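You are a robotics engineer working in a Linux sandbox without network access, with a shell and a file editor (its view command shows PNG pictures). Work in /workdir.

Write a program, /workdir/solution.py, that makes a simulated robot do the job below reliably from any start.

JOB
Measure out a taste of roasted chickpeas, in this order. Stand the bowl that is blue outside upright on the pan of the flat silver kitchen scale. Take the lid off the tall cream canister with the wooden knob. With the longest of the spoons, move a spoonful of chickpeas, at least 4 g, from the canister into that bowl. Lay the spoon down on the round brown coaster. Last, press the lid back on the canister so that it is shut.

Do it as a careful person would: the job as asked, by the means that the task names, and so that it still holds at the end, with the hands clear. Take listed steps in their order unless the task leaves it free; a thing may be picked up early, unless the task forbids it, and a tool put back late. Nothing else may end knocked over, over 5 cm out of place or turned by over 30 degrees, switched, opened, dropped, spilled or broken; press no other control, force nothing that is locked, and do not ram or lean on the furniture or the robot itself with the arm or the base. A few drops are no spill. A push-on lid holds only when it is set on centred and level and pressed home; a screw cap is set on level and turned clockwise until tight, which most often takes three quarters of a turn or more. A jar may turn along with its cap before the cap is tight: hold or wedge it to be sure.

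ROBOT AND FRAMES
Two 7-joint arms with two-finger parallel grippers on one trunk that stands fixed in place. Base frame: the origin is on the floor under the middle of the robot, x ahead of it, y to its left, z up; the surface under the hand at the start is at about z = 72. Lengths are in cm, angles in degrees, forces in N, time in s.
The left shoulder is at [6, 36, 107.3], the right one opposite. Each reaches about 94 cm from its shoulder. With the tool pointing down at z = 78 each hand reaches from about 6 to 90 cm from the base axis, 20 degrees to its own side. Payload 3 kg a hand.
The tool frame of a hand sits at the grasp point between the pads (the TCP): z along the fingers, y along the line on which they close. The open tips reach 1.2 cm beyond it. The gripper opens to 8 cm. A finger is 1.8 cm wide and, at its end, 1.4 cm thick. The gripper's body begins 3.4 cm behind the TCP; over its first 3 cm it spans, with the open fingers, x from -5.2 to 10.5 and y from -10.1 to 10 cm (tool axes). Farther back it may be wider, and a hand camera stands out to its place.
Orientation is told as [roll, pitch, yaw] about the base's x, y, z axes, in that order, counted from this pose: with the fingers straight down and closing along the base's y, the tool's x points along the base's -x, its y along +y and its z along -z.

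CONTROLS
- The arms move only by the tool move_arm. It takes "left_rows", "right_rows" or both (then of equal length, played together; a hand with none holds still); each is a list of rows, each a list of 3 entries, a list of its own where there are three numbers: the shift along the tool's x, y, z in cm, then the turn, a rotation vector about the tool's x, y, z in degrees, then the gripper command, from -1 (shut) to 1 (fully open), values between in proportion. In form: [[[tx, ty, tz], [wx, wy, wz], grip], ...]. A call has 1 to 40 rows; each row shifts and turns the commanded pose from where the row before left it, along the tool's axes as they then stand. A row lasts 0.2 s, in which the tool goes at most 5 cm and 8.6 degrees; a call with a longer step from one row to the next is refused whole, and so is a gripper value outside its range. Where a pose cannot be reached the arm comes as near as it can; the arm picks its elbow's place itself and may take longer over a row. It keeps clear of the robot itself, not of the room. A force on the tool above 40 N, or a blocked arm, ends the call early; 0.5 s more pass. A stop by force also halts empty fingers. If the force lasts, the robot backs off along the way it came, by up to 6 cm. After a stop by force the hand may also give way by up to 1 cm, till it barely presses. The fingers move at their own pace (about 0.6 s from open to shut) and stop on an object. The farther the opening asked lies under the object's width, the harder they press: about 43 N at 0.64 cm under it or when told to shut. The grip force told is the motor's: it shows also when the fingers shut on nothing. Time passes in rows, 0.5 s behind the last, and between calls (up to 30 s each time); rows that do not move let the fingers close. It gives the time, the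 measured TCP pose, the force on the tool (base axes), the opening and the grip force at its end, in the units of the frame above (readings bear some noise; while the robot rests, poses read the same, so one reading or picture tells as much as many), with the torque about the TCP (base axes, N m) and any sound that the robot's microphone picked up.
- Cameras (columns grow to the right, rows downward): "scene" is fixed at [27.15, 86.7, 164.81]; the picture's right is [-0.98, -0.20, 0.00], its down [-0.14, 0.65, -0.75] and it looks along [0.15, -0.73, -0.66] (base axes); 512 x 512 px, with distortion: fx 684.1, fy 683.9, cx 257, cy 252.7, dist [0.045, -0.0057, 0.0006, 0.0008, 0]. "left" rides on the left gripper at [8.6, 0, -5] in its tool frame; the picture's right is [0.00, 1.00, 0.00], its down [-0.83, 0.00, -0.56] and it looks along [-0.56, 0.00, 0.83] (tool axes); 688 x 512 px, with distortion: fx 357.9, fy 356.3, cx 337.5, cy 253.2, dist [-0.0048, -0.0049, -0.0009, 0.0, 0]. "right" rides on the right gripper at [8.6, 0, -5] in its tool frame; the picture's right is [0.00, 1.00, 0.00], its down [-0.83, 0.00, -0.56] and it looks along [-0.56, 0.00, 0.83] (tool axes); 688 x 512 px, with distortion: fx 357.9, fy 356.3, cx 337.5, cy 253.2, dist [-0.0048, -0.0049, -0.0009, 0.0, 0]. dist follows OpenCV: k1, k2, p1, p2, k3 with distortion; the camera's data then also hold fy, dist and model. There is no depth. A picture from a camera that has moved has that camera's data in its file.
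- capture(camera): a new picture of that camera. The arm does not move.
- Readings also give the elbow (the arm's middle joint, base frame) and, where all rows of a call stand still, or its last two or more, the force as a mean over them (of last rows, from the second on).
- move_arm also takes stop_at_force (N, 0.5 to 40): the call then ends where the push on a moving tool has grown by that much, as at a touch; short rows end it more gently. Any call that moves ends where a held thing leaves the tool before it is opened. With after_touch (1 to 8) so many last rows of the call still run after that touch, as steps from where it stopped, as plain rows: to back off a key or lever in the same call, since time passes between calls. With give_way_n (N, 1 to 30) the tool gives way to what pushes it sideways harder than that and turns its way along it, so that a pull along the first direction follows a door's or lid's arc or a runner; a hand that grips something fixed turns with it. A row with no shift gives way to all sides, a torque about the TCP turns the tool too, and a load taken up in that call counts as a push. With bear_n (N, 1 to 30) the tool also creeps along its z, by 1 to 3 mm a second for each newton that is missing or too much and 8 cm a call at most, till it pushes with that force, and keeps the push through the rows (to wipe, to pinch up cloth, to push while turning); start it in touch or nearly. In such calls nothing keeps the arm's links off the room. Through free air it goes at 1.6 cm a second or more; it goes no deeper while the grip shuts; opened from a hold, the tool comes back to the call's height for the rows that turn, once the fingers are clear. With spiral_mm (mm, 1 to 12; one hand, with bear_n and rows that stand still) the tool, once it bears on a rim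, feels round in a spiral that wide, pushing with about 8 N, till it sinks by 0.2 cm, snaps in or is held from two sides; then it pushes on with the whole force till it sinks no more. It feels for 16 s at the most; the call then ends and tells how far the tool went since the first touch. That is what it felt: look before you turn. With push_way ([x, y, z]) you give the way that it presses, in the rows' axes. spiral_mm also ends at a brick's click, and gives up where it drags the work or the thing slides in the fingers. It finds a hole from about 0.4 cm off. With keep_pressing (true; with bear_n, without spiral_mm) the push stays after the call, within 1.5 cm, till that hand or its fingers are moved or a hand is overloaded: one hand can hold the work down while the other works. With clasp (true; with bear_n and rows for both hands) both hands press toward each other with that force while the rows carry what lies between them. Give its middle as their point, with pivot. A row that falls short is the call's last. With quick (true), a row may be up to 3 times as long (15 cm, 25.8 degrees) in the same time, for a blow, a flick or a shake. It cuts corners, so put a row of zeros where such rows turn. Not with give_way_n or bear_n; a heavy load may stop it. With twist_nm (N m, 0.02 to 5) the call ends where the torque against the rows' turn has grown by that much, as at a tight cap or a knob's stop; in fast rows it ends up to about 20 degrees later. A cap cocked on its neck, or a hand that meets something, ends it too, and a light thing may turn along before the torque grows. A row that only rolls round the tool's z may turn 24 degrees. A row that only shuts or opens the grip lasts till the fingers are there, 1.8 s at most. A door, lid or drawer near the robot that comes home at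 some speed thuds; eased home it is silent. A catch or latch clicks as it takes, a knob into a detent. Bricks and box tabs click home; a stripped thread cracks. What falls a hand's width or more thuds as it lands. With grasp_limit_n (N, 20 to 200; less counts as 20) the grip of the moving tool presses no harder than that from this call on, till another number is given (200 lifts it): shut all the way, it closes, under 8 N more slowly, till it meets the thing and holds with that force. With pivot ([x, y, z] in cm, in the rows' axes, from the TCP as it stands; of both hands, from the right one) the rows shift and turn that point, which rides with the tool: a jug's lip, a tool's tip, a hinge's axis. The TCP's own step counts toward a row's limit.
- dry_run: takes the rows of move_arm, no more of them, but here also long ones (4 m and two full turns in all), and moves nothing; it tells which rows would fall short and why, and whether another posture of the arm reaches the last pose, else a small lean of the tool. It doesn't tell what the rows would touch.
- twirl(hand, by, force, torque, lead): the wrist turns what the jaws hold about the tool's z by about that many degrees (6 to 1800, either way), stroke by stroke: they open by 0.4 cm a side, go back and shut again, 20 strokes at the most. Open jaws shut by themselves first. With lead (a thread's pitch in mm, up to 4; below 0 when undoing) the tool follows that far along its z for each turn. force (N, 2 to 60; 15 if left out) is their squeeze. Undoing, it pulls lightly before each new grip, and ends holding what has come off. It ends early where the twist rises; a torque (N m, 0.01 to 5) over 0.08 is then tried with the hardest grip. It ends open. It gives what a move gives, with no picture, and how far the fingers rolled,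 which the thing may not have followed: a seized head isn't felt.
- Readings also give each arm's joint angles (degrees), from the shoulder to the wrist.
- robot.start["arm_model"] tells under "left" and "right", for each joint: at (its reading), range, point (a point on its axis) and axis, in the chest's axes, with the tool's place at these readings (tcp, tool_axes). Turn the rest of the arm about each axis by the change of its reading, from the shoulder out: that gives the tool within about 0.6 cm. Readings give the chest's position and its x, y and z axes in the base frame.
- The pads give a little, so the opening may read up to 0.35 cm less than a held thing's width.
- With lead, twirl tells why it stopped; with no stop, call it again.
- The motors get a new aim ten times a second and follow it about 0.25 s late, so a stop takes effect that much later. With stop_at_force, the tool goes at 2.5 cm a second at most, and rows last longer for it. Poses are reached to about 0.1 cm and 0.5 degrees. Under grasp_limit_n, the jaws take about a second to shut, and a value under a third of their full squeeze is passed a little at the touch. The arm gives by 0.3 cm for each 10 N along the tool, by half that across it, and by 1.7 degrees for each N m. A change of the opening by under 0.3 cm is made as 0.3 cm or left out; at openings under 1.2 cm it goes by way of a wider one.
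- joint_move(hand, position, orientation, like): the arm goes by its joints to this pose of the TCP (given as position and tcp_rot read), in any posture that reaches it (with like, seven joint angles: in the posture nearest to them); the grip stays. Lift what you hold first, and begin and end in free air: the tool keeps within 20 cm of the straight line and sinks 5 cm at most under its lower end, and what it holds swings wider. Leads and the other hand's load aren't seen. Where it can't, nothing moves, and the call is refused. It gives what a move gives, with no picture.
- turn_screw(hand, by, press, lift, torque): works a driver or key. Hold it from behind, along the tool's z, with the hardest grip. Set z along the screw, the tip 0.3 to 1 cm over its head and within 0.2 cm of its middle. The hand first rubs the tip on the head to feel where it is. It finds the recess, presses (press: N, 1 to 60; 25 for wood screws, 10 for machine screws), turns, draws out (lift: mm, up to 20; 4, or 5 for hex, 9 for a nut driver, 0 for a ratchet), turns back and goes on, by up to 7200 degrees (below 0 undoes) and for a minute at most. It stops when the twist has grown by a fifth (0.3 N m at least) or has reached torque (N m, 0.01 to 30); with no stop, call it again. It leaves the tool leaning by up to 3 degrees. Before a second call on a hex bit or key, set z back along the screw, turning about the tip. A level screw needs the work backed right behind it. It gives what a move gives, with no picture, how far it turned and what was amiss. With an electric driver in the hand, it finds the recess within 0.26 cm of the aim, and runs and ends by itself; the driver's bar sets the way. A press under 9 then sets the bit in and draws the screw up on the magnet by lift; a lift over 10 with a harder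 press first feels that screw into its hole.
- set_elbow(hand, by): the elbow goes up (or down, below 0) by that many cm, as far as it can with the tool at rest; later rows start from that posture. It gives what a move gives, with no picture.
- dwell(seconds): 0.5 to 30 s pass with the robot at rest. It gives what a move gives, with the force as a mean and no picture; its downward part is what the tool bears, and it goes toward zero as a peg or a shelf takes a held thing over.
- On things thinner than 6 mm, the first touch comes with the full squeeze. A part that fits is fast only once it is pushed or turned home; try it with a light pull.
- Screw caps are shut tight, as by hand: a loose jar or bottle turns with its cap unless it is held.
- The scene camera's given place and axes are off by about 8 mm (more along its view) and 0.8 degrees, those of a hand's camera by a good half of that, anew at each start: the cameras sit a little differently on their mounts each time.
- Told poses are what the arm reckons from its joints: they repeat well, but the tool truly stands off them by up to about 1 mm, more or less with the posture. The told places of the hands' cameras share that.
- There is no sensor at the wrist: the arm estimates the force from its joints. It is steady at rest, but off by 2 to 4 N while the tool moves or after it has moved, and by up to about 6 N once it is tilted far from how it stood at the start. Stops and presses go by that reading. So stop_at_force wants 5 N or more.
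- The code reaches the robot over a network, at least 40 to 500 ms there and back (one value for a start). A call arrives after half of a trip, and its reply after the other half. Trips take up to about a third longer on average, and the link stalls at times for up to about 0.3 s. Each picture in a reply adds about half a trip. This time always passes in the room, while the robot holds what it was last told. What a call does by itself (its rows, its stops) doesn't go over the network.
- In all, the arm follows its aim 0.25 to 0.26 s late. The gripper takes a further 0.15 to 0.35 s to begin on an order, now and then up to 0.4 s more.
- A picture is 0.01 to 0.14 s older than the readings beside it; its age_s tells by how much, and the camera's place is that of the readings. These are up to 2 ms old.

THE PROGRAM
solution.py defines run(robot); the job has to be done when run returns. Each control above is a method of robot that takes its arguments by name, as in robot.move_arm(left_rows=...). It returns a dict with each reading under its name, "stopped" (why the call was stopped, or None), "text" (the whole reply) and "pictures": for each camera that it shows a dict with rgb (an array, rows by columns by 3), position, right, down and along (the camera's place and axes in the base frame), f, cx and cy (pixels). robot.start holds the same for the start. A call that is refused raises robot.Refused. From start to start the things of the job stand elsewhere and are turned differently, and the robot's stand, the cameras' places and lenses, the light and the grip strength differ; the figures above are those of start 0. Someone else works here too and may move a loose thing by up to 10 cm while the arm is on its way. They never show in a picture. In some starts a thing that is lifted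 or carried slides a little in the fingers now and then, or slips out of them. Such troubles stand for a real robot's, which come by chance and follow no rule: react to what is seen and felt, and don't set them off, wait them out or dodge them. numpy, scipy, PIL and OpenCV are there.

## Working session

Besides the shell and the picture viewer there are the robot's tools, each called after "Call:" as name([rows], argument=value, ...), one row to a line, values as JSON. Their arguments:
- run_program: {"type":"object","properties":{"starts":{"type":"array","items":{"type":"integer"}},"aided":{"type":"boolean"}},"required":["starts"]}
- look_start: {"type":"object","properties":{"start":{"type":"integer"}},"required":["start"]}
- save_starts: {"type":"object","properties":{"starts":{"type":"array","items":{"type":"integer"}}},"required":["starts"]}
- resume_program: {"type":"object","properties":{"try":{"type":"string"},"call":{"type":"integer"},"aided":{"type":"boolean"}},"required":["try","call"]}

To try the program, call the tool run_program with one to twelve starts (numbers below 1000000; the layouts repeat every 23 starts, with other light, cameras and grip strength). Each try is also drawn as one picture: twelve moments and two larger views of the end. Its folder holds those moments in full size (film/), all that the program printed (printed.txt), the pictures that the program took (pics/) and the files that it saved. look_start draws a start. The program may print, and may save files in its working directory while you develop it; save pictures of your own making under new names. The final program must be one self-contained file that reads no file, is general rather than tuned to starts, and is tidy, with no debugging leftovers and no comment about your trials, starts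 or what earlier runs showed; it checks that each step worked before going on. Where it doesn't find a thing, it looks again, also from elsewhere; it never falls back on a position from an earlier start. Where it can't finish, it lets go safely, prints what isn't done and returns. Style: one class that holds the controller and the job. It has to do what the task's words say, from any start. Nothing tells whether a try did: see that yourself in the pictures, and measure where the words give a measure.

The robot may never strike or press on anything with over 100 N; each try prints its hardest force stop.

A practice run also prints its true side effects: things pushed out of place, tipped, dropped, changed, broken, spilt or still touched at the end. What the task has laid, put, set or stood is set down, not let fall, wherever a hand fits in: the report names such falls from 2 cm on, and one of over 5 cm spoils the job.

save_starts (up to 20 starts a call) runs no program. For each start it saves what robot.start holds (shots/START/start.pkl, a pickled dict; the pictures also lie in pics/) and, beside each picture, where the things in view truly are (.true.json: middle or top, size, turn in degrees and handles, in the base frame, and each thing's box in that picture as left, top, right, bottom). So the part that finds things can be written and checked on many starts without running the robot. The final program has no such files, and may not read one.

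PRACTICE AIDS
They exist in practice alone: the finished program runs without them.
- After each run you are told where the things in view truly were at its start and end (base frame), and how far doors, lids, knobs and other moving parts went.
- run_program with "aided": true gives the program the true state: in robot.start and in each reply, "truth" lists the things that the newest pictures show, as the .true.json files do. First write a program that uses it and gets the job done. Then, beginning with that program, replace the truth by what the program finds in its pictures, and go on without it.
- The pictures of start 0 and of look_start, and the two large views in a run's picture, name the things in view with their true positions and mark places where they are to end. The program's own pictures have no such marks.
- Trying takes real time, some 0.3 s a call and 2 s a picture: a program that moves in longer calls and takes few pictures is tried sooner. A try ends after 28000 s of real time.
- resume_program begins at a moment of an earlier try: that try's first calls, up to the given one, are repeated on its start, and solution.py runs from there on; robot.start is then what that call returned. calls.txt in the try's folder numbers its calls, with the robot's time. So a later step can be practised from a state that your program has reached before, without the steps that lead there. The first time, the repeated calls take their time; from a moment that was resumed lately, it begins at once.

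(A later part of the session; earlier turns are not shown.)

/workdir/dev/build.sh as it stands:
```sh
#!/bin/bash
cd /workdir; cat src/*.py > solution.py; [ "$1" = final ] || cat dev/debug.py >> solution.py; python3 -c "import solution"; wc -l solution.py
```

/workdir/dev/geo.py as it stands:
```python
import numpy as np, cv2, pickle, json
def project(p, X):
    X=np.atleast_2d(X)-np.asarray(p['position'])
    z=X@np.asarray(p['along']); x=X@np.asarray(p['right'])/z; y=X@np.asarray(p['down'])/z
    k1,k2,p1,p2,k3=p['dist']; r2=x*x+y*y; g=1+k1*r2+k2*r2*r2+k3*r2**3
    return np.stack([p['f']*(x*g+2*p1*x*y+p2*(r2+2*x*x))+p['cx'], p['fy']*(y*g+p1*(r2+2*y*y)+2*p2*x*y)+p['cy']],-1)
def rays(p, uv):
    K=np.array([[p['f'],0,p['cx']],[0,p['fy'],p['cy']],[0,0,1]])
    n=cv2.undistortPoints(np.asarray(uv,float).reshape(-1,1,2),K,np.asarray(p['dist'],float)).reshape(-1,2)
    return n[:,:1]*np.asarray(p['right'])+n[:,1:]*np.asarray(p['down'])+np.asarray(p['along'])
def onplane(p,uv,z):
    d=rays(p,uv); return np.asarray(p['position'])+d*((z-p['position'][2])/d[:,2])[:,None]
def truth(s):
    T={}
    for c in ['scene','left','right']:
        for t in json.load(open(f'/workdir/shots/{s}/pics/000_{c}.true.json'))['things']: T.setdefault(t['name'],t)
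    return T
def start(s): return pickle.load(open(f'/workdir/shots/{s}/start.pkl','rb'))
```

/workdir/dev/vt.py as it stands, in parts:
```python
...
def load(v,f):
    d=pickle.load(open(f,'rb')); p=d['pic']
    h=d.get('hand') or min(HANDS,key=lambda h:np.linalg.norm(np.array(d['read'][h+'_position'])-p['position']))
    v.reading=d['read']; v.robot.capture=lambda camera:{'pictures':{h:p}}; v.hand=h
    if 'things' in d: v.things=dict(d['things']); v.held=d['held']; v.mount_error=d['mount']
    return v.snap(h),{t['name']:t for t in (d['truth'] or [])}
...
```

View /workdir/runs/024_start104/film.png

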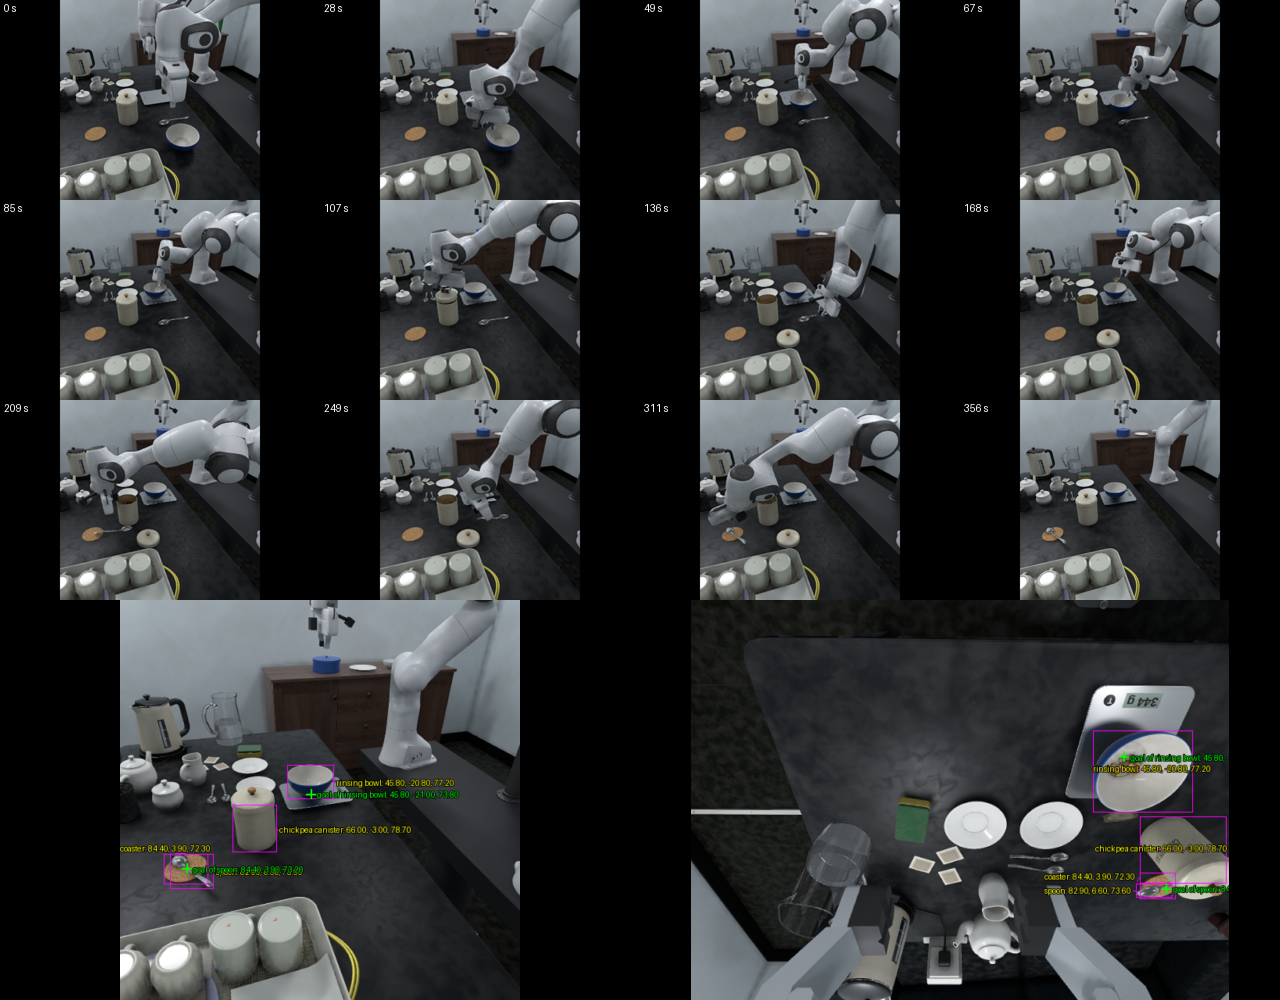

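```bash
cd /workdir/dev; cat > ends.py <<'EOF'
import sys,glob,cv2,numpy as np
ims=[]
for d in sorted(glob.glob(f'/workdir/runs/{sys.argv[1]}_start*'))[int(sys.argv[2]):int(sys.argv[3])]:
    sc=cv2.imread(sorted(glob.glob(d+'/film/*.png'))[-1])[170:420,20:400]; P=sorted(glob.glob(d+'/pics/*.png'))
    row=[cv2.resize(sc,(456,300),interpolation=cv2.INTER_CUBIC)]
    row.append(cv2.resize(cv2.imread(P[-1]),(403,300),interpolation=cv2.INTER_AREA))
    f=cv2.imread(d+'/film.png')[600:,690:1230]; row.append(cv2.resize(f,(405,300),interpolation=cv2.INTER_AREA))
    im=np.hstack(row); cv2.putText(im,d.split('_')[-1],(5,15),0,0.6,(0,255,255),2); ims.append(im)
cv2.imwrite(sys.argv[4],np.vstack(ims))
EOF
python3 ends.py 024 0 5 m0.png; python3 ends.py 024 5 10 m1.png
```

```text
(no output)
```

View /workdir/dev/m0.png

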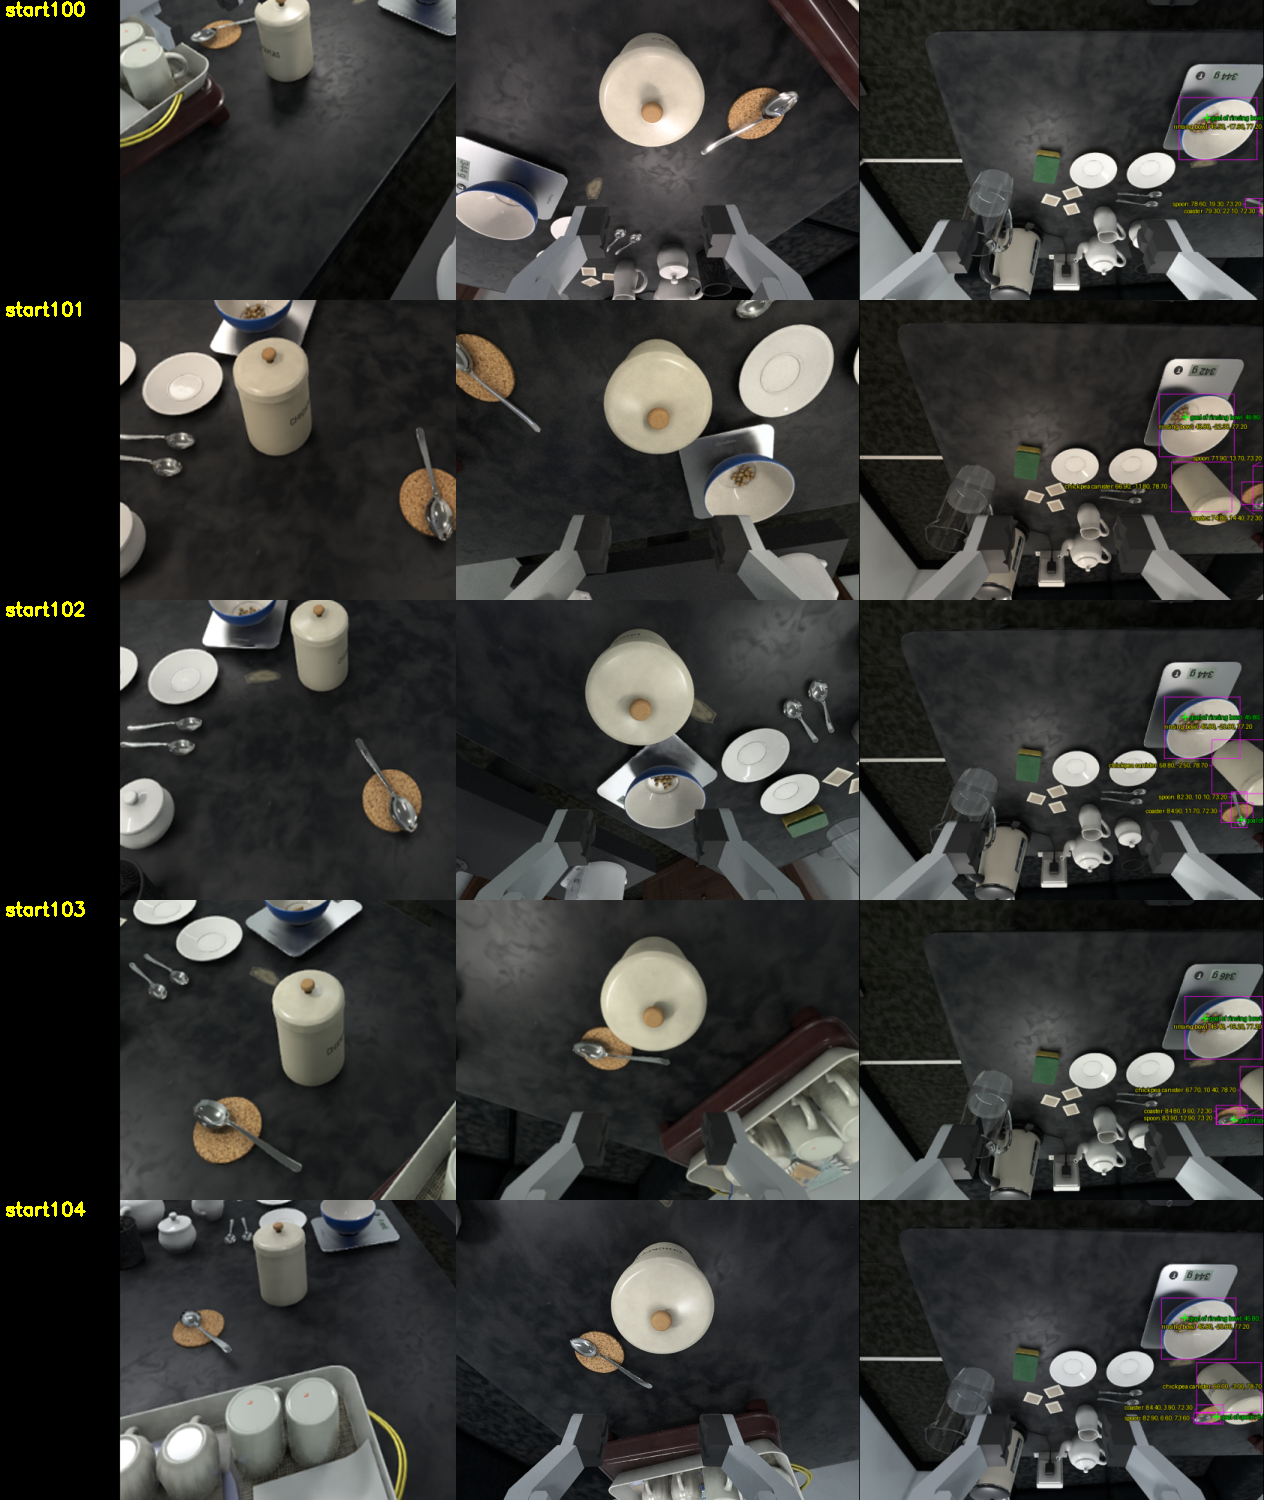

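View /workdir/dev/m1.png

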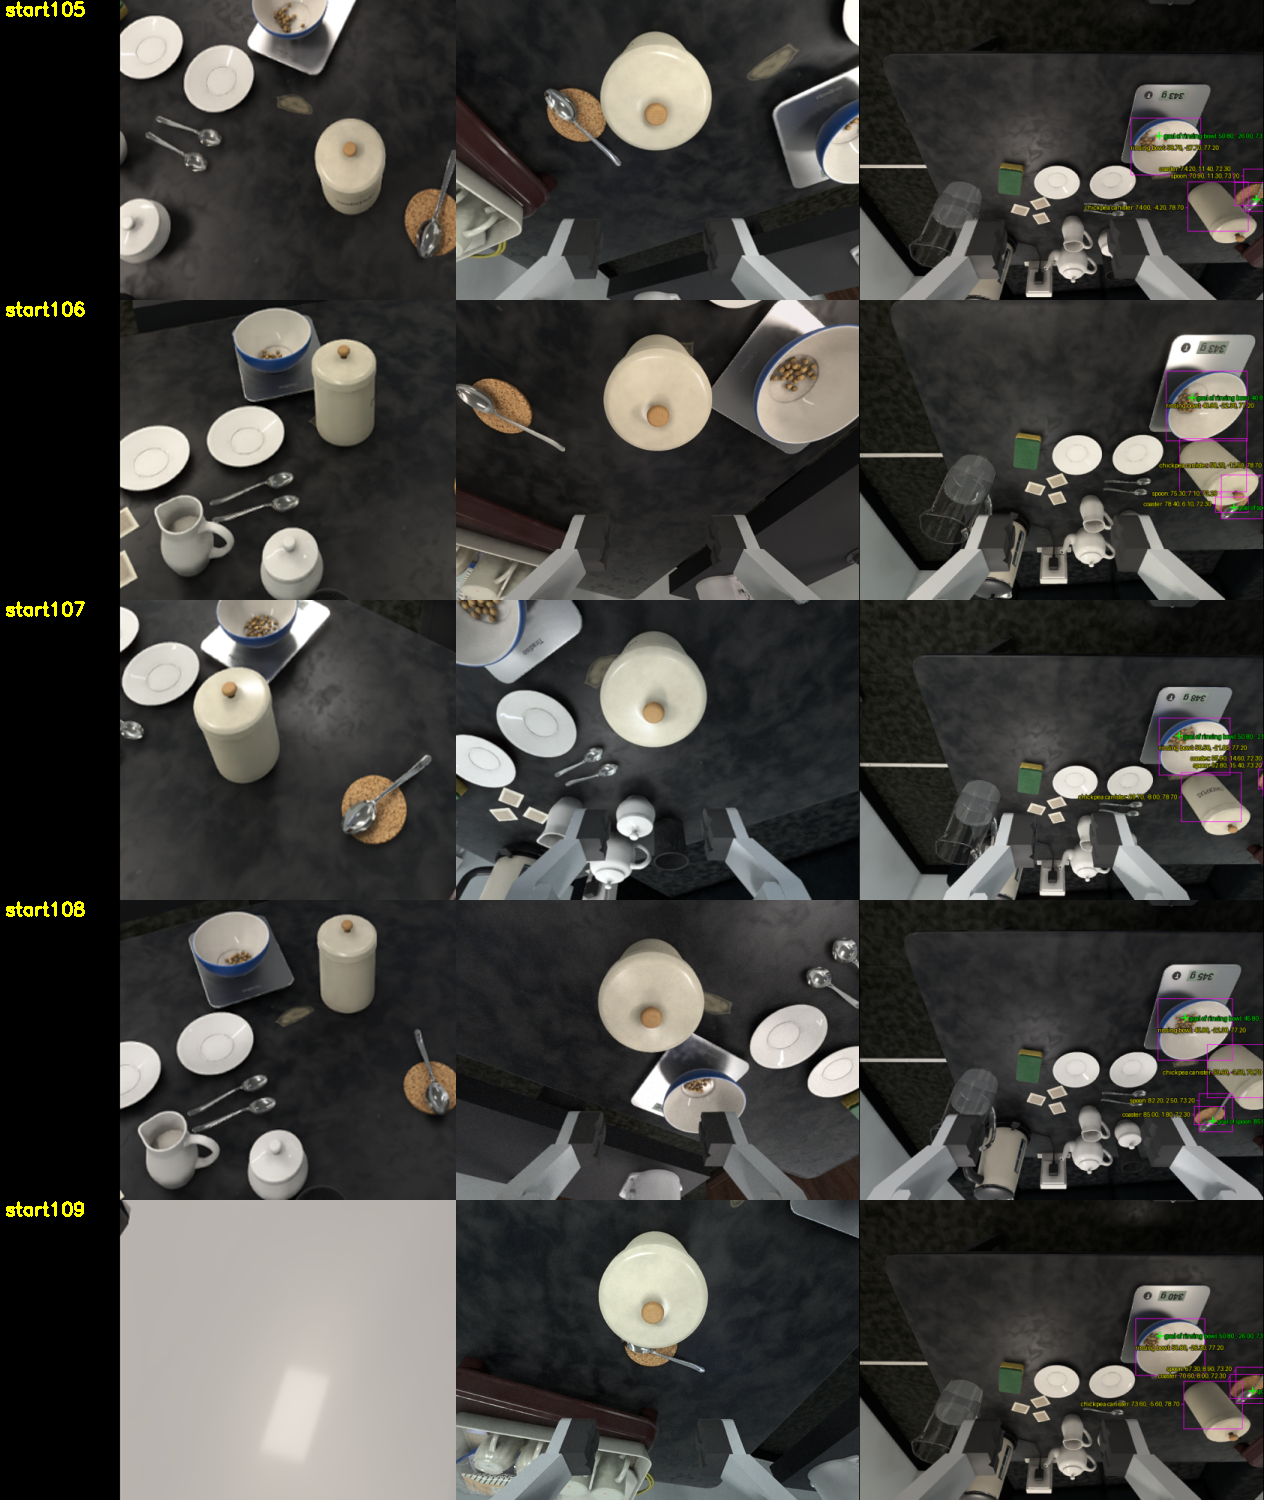

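```bash
cd /workdir; for s in 100 101 102 103 104 105 106 107 108 109; do python3 -c "
import json; d=json.load(open('runs/024_start$s/pics/000_scene.json')); print($s,d['position'],d['along'])"; done; cd dev; python3 - <<'EOF'
from vt import *
for s in range(23): print(s,np.round(start(s)['pictures']['scene']['position']),end=' ')
EOF
```

```text
100 [4.43, 66.71, 134.57] [0.4652, -0.6461, -0.605]
101 [113.54, 9.39, 138.03] [-0.7205, -0.1236, -0.6824]
102 [119.03, 6.24, 142.92] [-0.7067, -0.0259, -0.707]
103 [104.44, 52.48, 141.8] [-0.5765, -0.5048, -0.6425]
104 [71.86, 74.92, 131.84] [-0.2535, -0.8201, -0.513]
105 [94.77, 7.12, 157.82] [-0.4669, -0.1999, -0.8614]
106 [140.16, -33.77, 157.58] [-0.7511, 0.2186, -0.623]
107 [95.05, 30.23, 144.96] [-0.5643, -0.3721, -0.737]
108 [143.22, -38.31, 162.5] [-0.6986, 0.3066, -0.6465]
109 [29.7, 59.03, 130.35] [0.2178, -0.7822, -0.5838]
0 [ 27.  87. 165.] 1 [ 91. -59. 135.] 2 [127.   1. 136.] 3 [129.   2. 140.] 4 [103. -49. 147.] 5 [104.   5. 144.] 6 [ 39.  66. 135.] 7 [120.  34. 144.] 8 [ 12. -58. 129.] 9 [109. -13. 144.] 10 [ 31. -70. 138.] 11 [118. -25. 137.] 12 [ 77.  58. 153.] 13 [100.   3. 153.] 14 [101. -90. 151.] 15 [103. -33. 136.] 16 [100. -54. 190.] 17 [109.   1. 140.] 18 [  8. -61. 138.] 19 [103.   2. 153.] 20 [ 82.  48. 150.] 21 [ 32. -72. 136.] 22 [ 57. -87. 173.] 
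```

View /workdir/runs/024_start109/film.png

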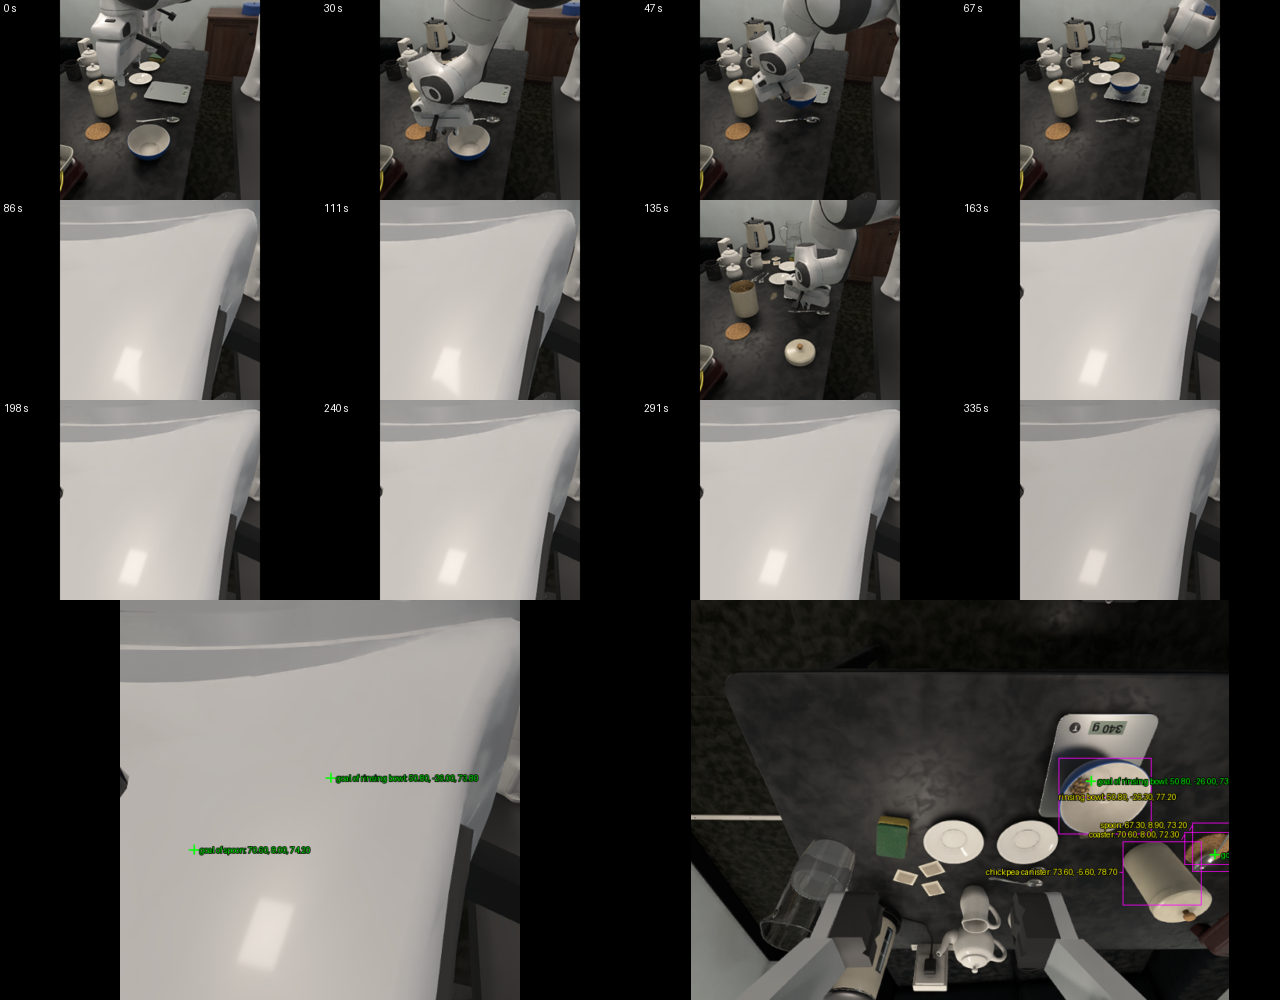

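```bash
cd /workdir; cp solution.py /tmp/final_024.py; dev/build.sh
```

```text
1450 solution.py
```

Call:
run_program(starts=[110,111,112,113,114,115,116,117,118,119,120,121], aided=true)

```text
start 110: the program ran to its end; ended at 215 s after 136 calls; force stops 0; side effects: none; picture: runs/025_start110/film.png
truly, at the start (base frame, cm): rinsing bowl middle [39.2, 11.1, 75.4], turned -63.0 degrees; kitchen scale pan top [50.8, -26.0, 73.8], turned -90.0 degrees; chickpea canister middle [62.8, -1.3, 78.7], turned -179.0 degrees; spoon middle [42.4, -5.8, 72.9], turned -158.0 degrees; coaster middle [77.9, -6.4, 72.3], turned 165.0 degrees; mug middle [71.4, 33.2, 84.4], turned -114.0 degrees; lid middle [62.8, -1.3, 86.3], turned -179.0 degrees; mug middle [78.3, 32.5, 84.4], turned -128.0 degrees; kitchen scale middle [49.0, -26.0, 72.9], turned -90.0 degrees; paper napkin middle [72.5, 44.9, 81.2], its own corners [[65.7, 51.6, 83.7], [65.4, 38.0, 83.4], [80.4, 38.1, 80.8], [80.4, 51.7, 80.8]], 100% lying open; paper napkin middle [72.5, 44.9, 81.0], its own corners [[65.7, 51.7, 83.5], [65.4, 38.1, 83.2], [80.4, 38.2, 80.7], [80.4, 51.8, 80.7]], 98% lying open; saucer middle [67.5, -35.5, 72.9], turned -90.0 degrees; paper napkin middle [72.5, 44.9, 80.9], its own corners [[65.6, 51.6, 83.3], [65.4, 38.1, 83.1], [80.4, 38.1, 80.6], [80.4, 51.7, 80.6]], 100% lying open; paper napkin middle [72.5, 44.9, 80.8], its own corners [[65.6, 51.7, 83.2], [65.4, 38.1, 82.9], [80.4, 38.2, 80.5], [80.4, 51.8, 80.5]], 97% lying open; kitchen scale tare button middle [40.4, -31.5, 73.9], slid to -0.0 (shut 0.0, open 0.2); tea cup middle [87.2, 33.1, 83.6], turned -97.0 degrees
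truly, at the end (base frame, cm): rinsing bowl middle [50.9, -26.1, 77.2], turned -80.0 degrees; kitchen scale pan top [50.8, -26.0, 73.8], turned -90.0 degrees; chickpea canister middle [62.6, -1.3, 78.7], turned -179.0 degrees; spoon middle [77.2, -9.2, 73.2], turned 76.0 degrees; coaster middle [77.9, -6.4, 72.3], turned 165.0 degrees
truly, parts that move: kitchen scale tare button slides from 0 (shut) to 2 (open) mm: -0 at the start, -0 to -0 on the way, -0 at the end
Done, with 10 g of chickpeas in the bowl.
[333.0, 'fill 4.4', 343.0]

start 111: the program ran to its end; ended at 229 s after 139 calls; force stops 0; side effects: none; picture: runs/025_start111/film.png
truly, at the start (base frame, cm): rinsing bowl middle [49.1, 17.9, 75.4], turned -178.0 degrees; kitchen scale pan top [50.8, -21.0, 73.8], turned -90.0 degrees; chickpea canister middle [73.4, 13.4, 78.7], turned 176.0 degrees; spoon middle [50.6, -1.8, 72.9], turned 28.0 degrees; coaster middle [78.6, -0.4, 72.3], turned -3.0 degrees; mug middle [71.4, 38.2, 84.4], turned -114.0 degrees; saucer middle [67.5, -30.5, 72.9], turned -90.0 degrees; mug middle [78.3, 37.5, 84.4], turned -128.0 degrees; lid middle [73.4, 13.4, 86.3], turned 176.0 degrees; kitchen scale middle [49.0, -21.0, 72.9], turned -90.0 degrees; teaspoon middle [78.0, -31.0, 72.7], turned 93.0 degrees; paper napkin middle [72.5, 49.9, 81.2], its own corners [[65.7, 56.6, 83.7], [65.4, 43.0, 83.4], [80.4, 43.1, 80.8], [80.4, 56.7, 80.8]], 100% lying open; paper napkin middle [72.5, 49.9, 81.0], its own corners [[65.7, 56.7, 83.5], [65.4, 43.1, 83.2], [80.4, 43.2, 80.7], [80.4, 56.8, 80.7]], 98% lying open; paper napkin middle [72.5, 49.9, 80.9], its own corners [[65.6, 56.6, 83.3], [65.4, 43.1, 83.1], [80.4, 43.1, 80.6],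 [80.4, 56.7, 80.6]], 100% lying open; teaspoon middle [82.0, -31.0, 72.7], turned 86.0 degrees; kitchen scale tare button middle [40.4, -26.5, 73.9], slid to -0.0 (shut 0.0, open 0.2)
truly, at the end (base frame, cm): rinsing bowl middle [50.9, -22.6, 77.2], turned 140.0 degrees; kitchen scale pan top [50.8, -21.0, 73.8], turned -90.0 degrees; chickpea canister middle [73.4, 13.5, 78.7], turned 176.0 degrees; spoon middle [75.9, -1.9, 73.2], turned 29.0 degrees; coaster middle [78.6, -0.4, 72.3], turned -3.0 degrees
truly, parts that move: kitchen scale tare button slides from 0 (shut) to 2 (open) mm: -0 at the start, -0 to -0 on the way, -0 at the end
Done, with 10 g of chickpeas in the bowl.
['bowl moved 10@17', 333.0, 'fill 4.6', 343.0]

start 112: the program ran to its end; ended at 274 s after 137 calls; force stops 0; side effects: none; picture: runs/025_start112/film.png
truly, at the start (base frame, cm): rinsing bowl middle [41.5, 16.1, 75.4], turned -58.0 degrees; kitchen scale pan top [50.8, -26.0, 73.8], turned -90.0 degrees; chickpea canister middle [63.0, -10.2, 78.7], turned 171.0 degrees; spoon middle [43.4, -1.0, 72.9], turned -10.0 degrees; coaster middle [79.3, -7.7, 72.3], turned 48.0 degrees; lid middle [63.0, -10.2, 86.3], turned 171.0 degrees; saucer middle [67.5, -35.5, 72.9], turned -90.0 degrees; kitchen scale middle [49.0, -26.0, 72.9], turned -90.0 degrees; teaspoon middle [78.0, -36.0, 72.7], turned 93.0 degrees; mug middle [71.4, 33.2, 84.4], turned -114.0 degrees; teaspoon middle [82.0, -36.0, 72.7], turned 86.0 degrees; mug middle [78.3, 32.5, 84.4], turned -128.0 degrees; saucer middle [67.5, -52.0, 72.9], turned -90.0 degrees; sugar bowl lid middle [95.0, -32.5, 79.6], turned -90.0 degrees; milk jug middle [88.0, -45.0, 77.0], turned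 60.0 degrees; sugar bowl middle [95.0, -32.5, 75.2], turned -90.0 degrees
truly, at the end (base frame, cm): rinsing bowl middle [50.8, -25.9, 77.2], turned -100.0 degrees; kitchen scale pan top [50.8, -26.0, 73.8], turned -90.0 degrees; chickpea canister middle [63.1, -10.3, 78.7], turned 171.0 degrees; spoon middle [79.3, -10.7, 73.2], turned 90.0 degrees; coaster middle [79.3, -7.7, 72.3], turned 48.0 degrees
truly, parts that move: kitchen scale tare button slides from 0 (shut) to 2 (open) mm: -0 at the start, -0 to -0 on the way, -0 at the end
Done, with 13 g of chickpeas in the bowl.
[333.0, 'fill 5.0', 346.0]

start 113: the program ran to its end; ended at 937 s after 306 calls; force stops 0; side effects: none; picture: runs/025_start113/film.png
truly, at the start (base frame, cm): rinsing bowl middle [36.9, 11.5, 75.4], turned -2.0 degrees; kitchen scale pan top [45.8, -26.0, 73.8], turned -90.0 degrees; chickpea canister middle [70.2, -7.1, 78.7], turned 125.0 degrees; spoon middle [39.7, -6.6, 72.9], turned -39.0 degrees; coaster middle [57.1, 10.5, 72.3], turned -167.0 degrees; lid middle [70.2, -7.1, 86.3], turned 125.0 degrees; mug middle [66.4, 33.2, 84.4], turned -114.0 degrees; kitchen scale middle [44.0, -26.0, 72.9], turned -90.0 degrees; saucer middle [62.5, -35.5, 72.9], turned -90.0 degrees; kitchen scale tare button middle [35.4, -31.5, 73.9], slid to -0.0 (shut 0.0, open 0.2); mug middle [73.3, 32.5, 84.4], turned -128.0 degrees; teaspoon middle [73.0, -36.0, 72.7], turned 93.0 degrees; paper napkin middle [67.5, 44.9, 81.2], its own corners [[60.7, 51.6, 83.7], [60.4, 38.0, 83.4], [75.4, 38.1, 80.8], [75.4, 51.7, 80.8]], 100% lying open; paper napkin middle [67.5, 44.9, 81.0], its own corners [[60.7, 51.7, 83.5], [60.4, 38.1, 83.2], [75.4,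 38.2, 80.7], [75.4, 51.8, 80.7]], 98% lying open; paper napkin middle [67.5, 44.9, 80.9], its own corners [[60.6, 51.6, 83.3], [60.4, 38.1, 83.1], [75.4, 38.1, 80.6], [75.4, 51.7, 80.6]], 100% lying open; teaspoon middle [77.0, -36.0, 72.7], turned 86.0 degrees
truly, at the end (base frame, cm): rinsing bowl middle [45.7, -26.3, 77.2], turned 56.0 degrees; kitchen scale pan top [45.8, -26.0, 73.8], turned -90.0 degrees; chickpea canister middle [70.1, -7.0, 78.7], turned 125.0 degrees; spoon middle [65.8, -6.8, 84.8], turned -7.0 degrees; coaster middle [57.1, 10.5, 72.3], turned -167.0 degrees
truly, parts that move: kitchen scale tare button slides from 0 (shut) to 2 (open) mm: -0 at the start, -0 to -0 on the way, -0 at the end
Trouble: the spoon slipped out of the fingers.
Trouble: the spoon could not be grasped.
Trouble: the spoon could not be grasped.
Trouble: the spoon could not be grasped.
Trouble: the spoon could not be grasped.
Trouble: the spoon could not be grasped.
Not done: spoon the chickpeas into the bowl, lay the spoon on the coaster, leave the bowl on the scale, press the lid on.
[333.0, 'fill 4.9', 'spoon moved 3@95', 'spoon moved 5@108', 'spoon moved 4@113', 'spoon moved 5@198', 'spoon moved 5@206', 'spoon moved 4@234', 'spoon moved 4@242', 'spoon moved 8@249', 'spoon moved 8@255']

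start 114: the program ran to its end; ended at 277 s after 154 calls; force stops 0; side effects: none; picture: runs/025_start114/film.png
truly, at the start (base frame, cm): rinsing bowl middle [39.3, 22.5, 75.4], turned 68.0 degrees; kitchen scale pan top [45.8, -21.0, 73.8], turned -90.0 degrees; chickpea canister middle [66.0, -6.0, 78.7], turned -171.0 degrees; spoon middle [44.0, 1.0, 72.9], turned 65.0 degrees; coaster middle [82.7, 3.7, 72.3], turned 1.0 degrees; mug middle [66.4, 38.2, 84.4], turned -114.0 degrees; mug middle [73.3, 37.5, 84.4], turned -128.0 degrees; paper napkin middle [67.5, 49.9, 81.2], its own corners [[60.7, 56.6, 83.7], [60.4, 43.0, 83.4], [75.4, 43.1, 80.8], [75.4, 56.7, 80.8]], 100% lying open; paper napkin middle [67.5, 49.9, 81.0], its own corners [[60.7, 56.7, 83.5], [60.4, 43.1, 83.2], [75.4, 43.2, 80.7], [75.4, 56.8, 80.7]], 98% lying open; paper napkin middle [67.5, 49.9, 80.9], its own corners [[60.6, 56.6, 83.3], [60.4, 43.1, 83.1], [75.4, 43.1, 80.6], [75.4, 56.7, 80.6]], 100% lying open; paper napkin middle [67.5, 49.9, 80.8], its own corners [[60.6, 56.7, 83.2], [60.4, 43.1, 82.9], [75.4, 43.2, 80.5], [75.4, 56.8, 80.5]], 97% lying open; tea cup middle [82.2, 38.1, 83.6], turned -97.0 degrees; serving tray middle [80.0, 45.0, 82.0], turned -90.0 degrees; lid middle [66.0, -6.0, 86.3], turned -171.0 degrees; saucer middle [62.5, -30.5, 72.9], turned -90.0 degrees; low stool middle [82.2, 45.5, 76.0], turned -97.0 degrees
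truly, at the end (base frame, cm): rinsing bowl middle [45.9, -22.4, 77.2], turned -38.0 degrees; kitchen scale pan top [45.8, -21.0, 73.8], turned -90.0 degrees; chickpea canister middle [66.1, -6.4, 78.7], turned -171.0 degrees; spoon middle [81.2, 6.4, 73.2], turned -60.0 degrees; coaster middle [82.8, 3.6, 72.3], turned 1.0 degrees
truly, parts that move: kitchen scale tare button slides from 0 (shut) to 2 (open) mm: -0 at the start, -0 to -0 on the way, -0 at the end
Trouble: the bowl slipped out of the fingers.
Done, with 13 g of chickpeas in the bowl.
[333.0, 'fill 5.0', 346.0]

start 115: the program ran to its end; ended at 251 s after 154 calls; force stops 0; side effects: none; picture: runs/025_start115/film.png
truly, at the start (base frame, cm): rinsing bowl middle [40.9, 17.2, 75.4], turned 161.0 degrees; kitchen scale pan top [50.8, -26.0, 73.8], turned -90.0 degrees; chickpea canister middle [67.4, -2.2, 78.7], turned 103.0 degrees; spoon middle [41.5, -3.7, 72.9], turned 42.0 degrees; coaster middle [67.8, 11.9, 72.3], turned 109.0 degrees; kitchen scale middle [49.0, -26.0, 72.9], turned -90.0 degrees; mug middle [71.4, 33.2, 84.4], turned -114.0 degrees; kitchen scale tare button middle [40.4, -31.5, 73.9], slid to -0.0 (shut 0.0, open 0.2); lid middle [67.4, -2.2, 86.3], turned 103.0 degrees; mug middle [78.3, 32.5, 84.4], turned -128.0 degrees; paper napkin middle [72.5, 44.9, 81.2], its own corners [[65.7, 51.6, 83.7], [65.4, 38.0, 83.4], [80.4, 38.1, 80.8], [80.4, 51.7, 80.8]], 100% lying open; saucer middle [67.5, -35.5, 72.9], turned -90.0 degrees; teaspoon middle [78.0, -36.0, 72.7], turned 93.0 degrees
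truly, at the end (base frame, cm): rinsing bowl middle [50.9, -25.9, 77.2], turned 140.0 degrees; kitchen scale pan top [50.8, -26.0, 73.8], turned -90.0 degrees; chickpea canister middle [67.5, -2.1, 78.7], turned 103.0 degrees; spoon middle [64.9, 12.7, 73.2], turned -15.0 degrees; coaster middle [67.8, 11.9, 72.3], turned 109.0 degrees
truly, parts that move: kitchen scale tare button slides from 0 (shut) to 2 (open) mm: -0 at the start, -0 to -0 on the way, -0 at the end
Trouble: the bowl slipped out of the fingers.
Done, with 5 g of chickpeas in the bowl.
['bowl moved 7@30', 333.0, 'fill 4.5', 338.0]

start 116: the program ran to its end; ended at 208 s after 124 calls; force stops 6, the hardest at 40 N; side effects: none; picture: runs/025_start116/film.png
truly, at the start (base frame, cm): rinsing bowl middle [38.5, 17.4, 75.4], turned 91.0 degrees; kitchen scale pan top [50.8, -21.0, 73.8], turned -90.0 degrees; chickpea canister middle [66.4, -3.8, 78.7], turned -56.0 degrees; spoon middle [44.7, 4.8, 72.9], turned -4.0 degrees; coaster middle [77.6, 17.9, 72.3], turned 10.0 degrees; lid middle [66.4, -3.8, 86.3], turned -56.0 degrees; mug middle [71.4, 38.2, 84.4], turned -114.0 degrees; mug middle [78.3, 37.5, 84.4], turned -128.0 degrees; kitchen scale middle [49.0, -21.0, 72.9], turned -90.0 degrees; paper napkin middle [72.5, 49.9, 81.2], its own corners [[65.7, 56.6, 83.7], [65.4, 43.1, 83.4], [80.4, 43.1, 80.8], [80.4, 56.7, 80.8]], 100% lying open; paper napkin middle [72.5, 50.0, 81.0], its own corners [[65.7, 56.7, 83.5], [65.4, 43.1, 83.2], [80.4, 43.2, 80.7], [80.4, 56.8, 80.7]], 98% lying open; paper napkin middle [72.5, 49.9, 80.9], its own corners [[65.6, 56.6, 83.3], [65.4, 43.1, 83.1], [80.4, 43.1, 80.6], [80.4, 56.7, 80.6]], 100% lying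 open; paper napkin middle [72.5, 50.0, 80.8], its own corners [[65.6, 56.7, 83.2], [65.4, 43.1, 82.9], [80.4, 43.2, 80.5], [80.4, 56.8, 80.5]], 97% lying open; saucer middle [67.5, -30.5, 72.9], turned -90.0 degrees; tea cup middle [87.2, 38.1, 83.6], turned -97.0 degrees; kitchen scale tare button middle [40.4, -26.5, 73.9], slid to -0.0 (shut 0.0, open 0.2)
truly, at the end (base frame, cm): rinsing bowl middle [50.7, -20.9, 77.2], turned -15.0 degrees; kitchen scale pan top [50.8, -21.0, 73.8], turned -90.0 degrees; chickpea canister middle [66.6, -3.8, 78.7], turned -56.0 degrees; spoon middle [43.0, 0.7, 72.9], turned -30.0 degrees; coaster middle [77.6, 17.9, 72.3], turned 10.0 degrees
truly, parts that move: kitchen scale tare button slides from 0 (shut) to 2 (open) mm: -0 at the start, -0 to -0 on the way, -0 at the end
Trouble: the left hand stopped short: stopped in row 15 (left hand): the force on the tool passed its limit at 40 N (the readings are from after the stop); the commanded pose is now the measured one.
Trouble: the left hand stopped short: stopped in row 1 (left hand): the force on the tool passed its limit at 40 N (the readings are from after the stop); the commanded pose is now the measured one.
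Trouble: the left hand stopped short: stopped in row 1 (left hand): the force on the tool passed its limit at 40 N (the readings are from after the stop); the commanded pose is now the measured one.
Trouble: the left hand stopped short: stopped in row 1 (left hand): the force on the tool passed its limit at 40 N (the readings are from after the stop); the commanded pose is now the measured one.
Trouble: the left hand stopped short: stopped in row 1 (left hand): the force on the tool passed its limit at 40 N (the readings are from after the stop); the commanded pose is now the measured one.
Trouble: the left hand stopped short: stopped in row 1 (left hand): the force on the tool passed its limit at 40 N (the readings are from after the stop); the commanded pose is now the measured one.
Not done: lay the spoon on the coaster, leave the bowl on the scale, press the lid on.
[333.0, 'fill 5.1', 341.0]

start 117: the program ran to its end; ended at 324 s after 154 calls; force stops 0; side effects: none; picture: runs/025_start117/film.png
truly, at the start (base frame, cm): rinsing bowl middle [52.8, 22.7, 75.4], turned -160.0 degrees; kitchen scale pan top [55.8, -21.0, 73.8], turned -90.0 degrees; chickpea canister middle [69.8, -2.8, 78.7], turned -47.0 degrees; spoon middle [45.6, -0.7, 72.9], turned -122.0 degrees; coaster middle [87.7, 14.8, 72.3], turned 23.0 degrees; kitchen scale middle [54.0, -21.0, 72.9], turned -90.0 degrees; kitchen scale tare button middle [45.4, -26.5, 73.9], slid to -0.0 (shut 0.0, open 0.2); lid middle [69.8, -2.8, 86.3], turned -47.0 degrees; mug middle [76.4, 38.2, 84.4], turned -114.0 degrees; saucer middle [72.5, -30.5, 72.9], turned -90.0 degrees; mug middle [83.3, 37.5, 84.4], turned -128.0 degrees; paper napkin middle [77.5, 49.9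, 81.2], its own corners [[70.7, 56.6, 83.7], [70.4, 43.0, 83.4], [85.4, 43.1, 80.8], [85.4, 56.7, 80.8]], 100% lying open; teaspoon middle [83.0, -31.0, 72.7], turned 93.0 degrees
truly, at the end (base frame, cm): rinsing bowl middle [55.9, -21.2, 77.2], turned 125.0 degrees; kitchen scale pan top [55.8, -21.0, 73.8], turned -90.0 degrees; chickpea canister middle [69.9, -2.9, 78.7], turned -47.0 degrees; spoon middle [84.6, 13.9, 73.2], turned 15.0 degrees; coaster middle [87.7, 14.8, 72.3], turned 23.0 degrees
truly, parts that move: kitchen scale tare button slides from 0 (shut) to 2 (open) mm: -0 at the start, -0 to -0 on the way, -0 at the end
Done, with 8 g of chickpeas in the bowl.
[333.0, 'fill 4.9', 341.0]

start 118: the program ran to its end; ended at 410 s after 204 calls; force stops 0; side effects: none; picture: runs/025_start118/film.png
truly, at the start (base frame, cm): rinsing bowl middle [41.6, 25.0, 75.4], turned -88.0 degrees; kitchen scale pan top [50.8, -16.0, 73.8], turned -90.0 degrees; chickpea canister middle [69.9, 0.7, 78.7], turned -59.0 degrees; spoon middle [48.3, 6.2, 72.9], turned -64.0 degrees; coaster middle [90.6, 12.2, 72.3], turned -1.0 degrees; lid middle [69.9, 0.7, 86.3], turned -59.0 degrees; mug middle [71.4, 43.2, 84.4], turned -114.0 degrees; kitchen scale middle [49.0, -16.0, 72.9], turned -90.0 degrees; saucer middle [67.5, -25.5, 72.9], turned -90.0 degrees; mug middle [78.3, 42.5, 84.4], turned -128.0 degrees; kitchen scale tare button middle [40.4, -21.5, 73.9], slid to -0.0 (shut 0.0, open 0.2); paper napkin middle [72.5, 54.9, 81.2], its own corners [[65.7, 61.6, 83.7], [65.4, 48.0, 83.4], [80.4, 48.1, 80.8], [80.4, 61.7, 80.8]], 100% lying open; paper napkin middle [72.5, 54.9, 81.0], its own corners [[65.7,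 61.7, 83.5], [65.4, 48.1, 83.2], [80.4, 48.2, 80.7], [80.4, 61.8, 80.7]], 98% lying open; paper napkin middle [72.5, 54.9, 80.9], its own corners [[65.6, 61.6, 83.3], [65.4, 48.1, 83.1], [80.4, 48.1, 80.6], [80.4, 61.7, 80.6]], 100% lying open; paper napkin middle [72.5, 54.9, 80.8], its own corners [[65.6, 61.7, 83.2], [65.4, 48.1, 82.9], [80.4, 48.2, 80.5], [80.4, 61.8, 80.5]], 97% lying open; teaspoon middle [78.0, -26.0, 72.7], turned 93.0 degrees
truly, at the end (base frame, cm): rinsing bowl middle [51.0, -15.8, 77.2], turned 168.0 degrees; kitchen scale pan top [50.8, -16.0, 73.8], turned -90.0 degrees; chickpea canister middle [70.4, 0.7, 78.7], turned -59.0 degrees; spoon middle [87.7, 11.4, 73.2], turned 15.0 degrees; coaster middle [90.7, 12.2, 72.3], turned -1.0 degrees
truly, parts that move: kitchen scale tare button slides from 0 (shut) to 2 (open) mm: -0 at the start, -0 to -0 on the way, -0 at the end
Trouble: the spoon slipped out of the fingers.
Trouble: the spoon slipped out of the fingers.
Trouble: the spoon slipped out of the fingers.
Done, with 14 g of chickpeas in the bowl.
[333.0, 'fill 4.9', 'upturned False', 'upturned False', 'spoon moved 3@125', 'upturned False', 347.0]

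start 119: the program ran to its end; ended at 278 s after 174 calls; force stops 0; side effects: none; picture: runs/025_start119/film.png
truly, at the start (base frame, cm): rinsing bowl middle [51.8, 9.2, 75.4], turned -4.0 degrees; kitchen scale pan top [55.8, -26.0, 73.8], turned -90.0 degrees; chickpea canister middle [78.2, -12.6, 78.7], turned 170.0 degrees; spoon middle [50.6, -9.4, 72.9], turned 22.0 degrees; coaster middle [86.9, 9.1, 72.3], turned 16.0 degrees; kitchen scale tare button middle [45.4, -31.5, 73.9], slid to -0.0 (shut 0.0, open 0.2); mug middle [76.4, 33.2, 84.4], turned -114.0 degrees; kitchen scale middle [54.0, -26.0, 72.9], turned -90.0 degrees; lid middle [78.2, -12.6, 86.3], turned 170.0 degrees; mug middle [83.3, 32.5, 84.4], turned -128.0 degrees; paper napkin middle [77.5, 44.9, 81.2], its own corners [[70.7, 51.6, 83.7], [70.4, 38.0, 83.4], [85.4, 38.1, 80.8], [85.4, 51.7, 80.8]], 100% lying open; paper napkin middle [77.5, 44.9, 81.0], its own corners [[70.7, 51.7, 83.5], [70.4, 38.1, 83.2], [85.4, 38.2, 80.7], [85.4, 51.8, 80.7]], 98% lying open; paper napkin middle [77.5, 44.9, 80.9], its own corners [[70.6, 51.6, 83.3], [70.4, 38.1, 83.1], [85.4, 38.1, 80.6], [85.4, 51.7, 80.6]], 100% lying open; saucer middle [72.5, -35.5, 72.9], turned -90.0 degrees; tea cup middle [92.2, 33.1, 83.6], turned -97.0 degrees
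truly, at the end (base frame, cm): rinsing bowl middle [55.5, -27.6, 77.2], turned -32.0 degrees; kitchen scale pan top [55.8, -26.0, 73.8], turned -90.0 degrees; chickpea canister middle [78.1, -12.6, 78.7], turned 170.0 degrees; spoon middle [83.8, 8.3, 73.2], turned 14.0 degrees; coaster middle [87.1, 9.1, 72.3], turned 16.0 degrees
truly, parts that move: kitchen scale tare button slides from 0 (shut) to 2 (open) mm: -0 at the start, -0 to -0 on the way, -0 at the end
Trouble: the bowl slipped out of the fingers.
Trouble: the bowl slipped out of the fingers.
Done, with 9 g of chickpeas in the bowl.
['bowl moved 2@24', 'bowl moved 6@52', 333.0, 'fill 4.6', 342.0]

start 120: the program ran to its end; ended at 237 s after 143 calls; force stops 0; side effects: none; picture: runs/025_start120/film.png
truly, at the start (base frame, cm): rinsing bowl middle [39.4, 27.0, 75.4], turned -80.0 degrees; kitchen scale pan top [45.8, -16.0, 73.8], turned -90.0 degrees; chickpea canister middle [67.8, 3.5, 78.7], turned -111.0 degrees; spoon middle [36.8, 6.0, 72.9], turned 38.0 degrees; coaster middle [58.8, 17.7, 72.3], turned -11.0 degrees; lid middle [67.8, 3.5, 86.3], turned -111.0 degrees; saucer middle [62.5, -25.5, 72.9], turned -90.0 degrees; mug middle [66.4, 43.2, 84.4], turned -114.0 degrees; kitchen scale middle [44.0, -16.0, 72.9], turned -90.0 degrees; teaspoon middle [73.0, -26.0, 72.7], turned 93.0 degrees; teaspoon middle [77.0, -26.0, 72.7], turned 86.0 degrees; mug middle [73.3, 42.5, 84.4], turned -128.0 degrees; kitchen scale tare button middle [35.4, -21.5, 73.9], slid to -0.0 (shut 0.0, open 0.2); sugar bowl lid middle [90.0, -22.5, 79.6], turned -90.0 degrees; saucer middle [62.5, -42.0, 72.9], turned -90.0 degrees; paper napkin middle [67.5, 54.9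, 81.2], its own corners [[60.7, 61.6, 83.7], [60.4, 48.0, 83.4], [75.4, 48.1, 80.8], [75.4, 61.7, 80.8]], 100% lying open
truly, at the end (base frame, cm): rinsing bowl middle [46.0, -15.8, 77.2], turned 175.0 degrees; kitchen scale pan top [45.8, -16.0, 73.8], turned -90.0 degrees; chickpea canister middle [68.1, 3.4, 78.7], turned -111.0 degrees; spoon middle [55.8, 18.6, 73.2], turned -15.0 degrees; coaster middle [58.8, 17.7, 72.3], turned -11.0 degrees
truly, parts that move: kitchen scale tare button slides from 0 (shut) to 2 (open) mm: -0 at the start, -0 to -0 on the way, -0 at the end
Done, with 11 g of chickpeas in the bowl.
[333.0, 'fill 4.8', nan, 344.0]

start 121: the program ran to its end; ended at 338 s after 155 calls; force stops 0; side effects: none; picture: runs/025_start121/film.png
truly, at the start (base frame, cm): rinsing bowl middle [53.6, 16.9, 75.4], turned -80.0 degrees; kitchen scale pan top [55.8, -21.0, 73.8], turned -90.0 degrees; chickpea canister middle [68.6, -2.5, 78.7], turned 26.0 degrees; spoon middle [48.1, -0.9, 72.9], turned 35.0 degrees; coaster middle [88.6, 14.6, 72.3], turned 166.0 degrees; lid middle [68.6, -2.5, 86.3], turned 26.0 degrees; kitchen scale middle [54.0, -21.0, 72.9], turned -90.0 degrees; kitchen scale tare button middle [45.4, -26.5, 73.9], slid to -0.0 (shut 0.0, open 0.2); mug middle [76.4, 38.2, 84.4], turned -114.0 degrees; saucer middle [72.5, -30.5, 72.9], turned -90.0 degrees; mug middle [83.3, 37.5, 84.4], turned -128.0 degrees
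truly, at the end (base frame, cm): rinsing bowl middle [55.6, -22.6, 77.2], turned -4.0 degrees; kitchen scale pan top [55.8, -21.0, 73.8], turned -90.0 degrees; chickpea canister middle [68.6, -2.5, 78.7], turned 26.0 degrees; spoon middle [85.8, 13.8, 73.2], turned 15.0 degrees; coaster middle [88.7, 14.6, 72.3], turned 166.0 degrees
truly, parts that move: kitchen scale tare button slides from 0 (shut) to 2 (open) mm: -0 at the start, -0 to -0 on the way, -0 at the end
Done, with 8 g of chickpeas in the bowl.
[333.0, 'fill 4.9', nan, 341.0]
```

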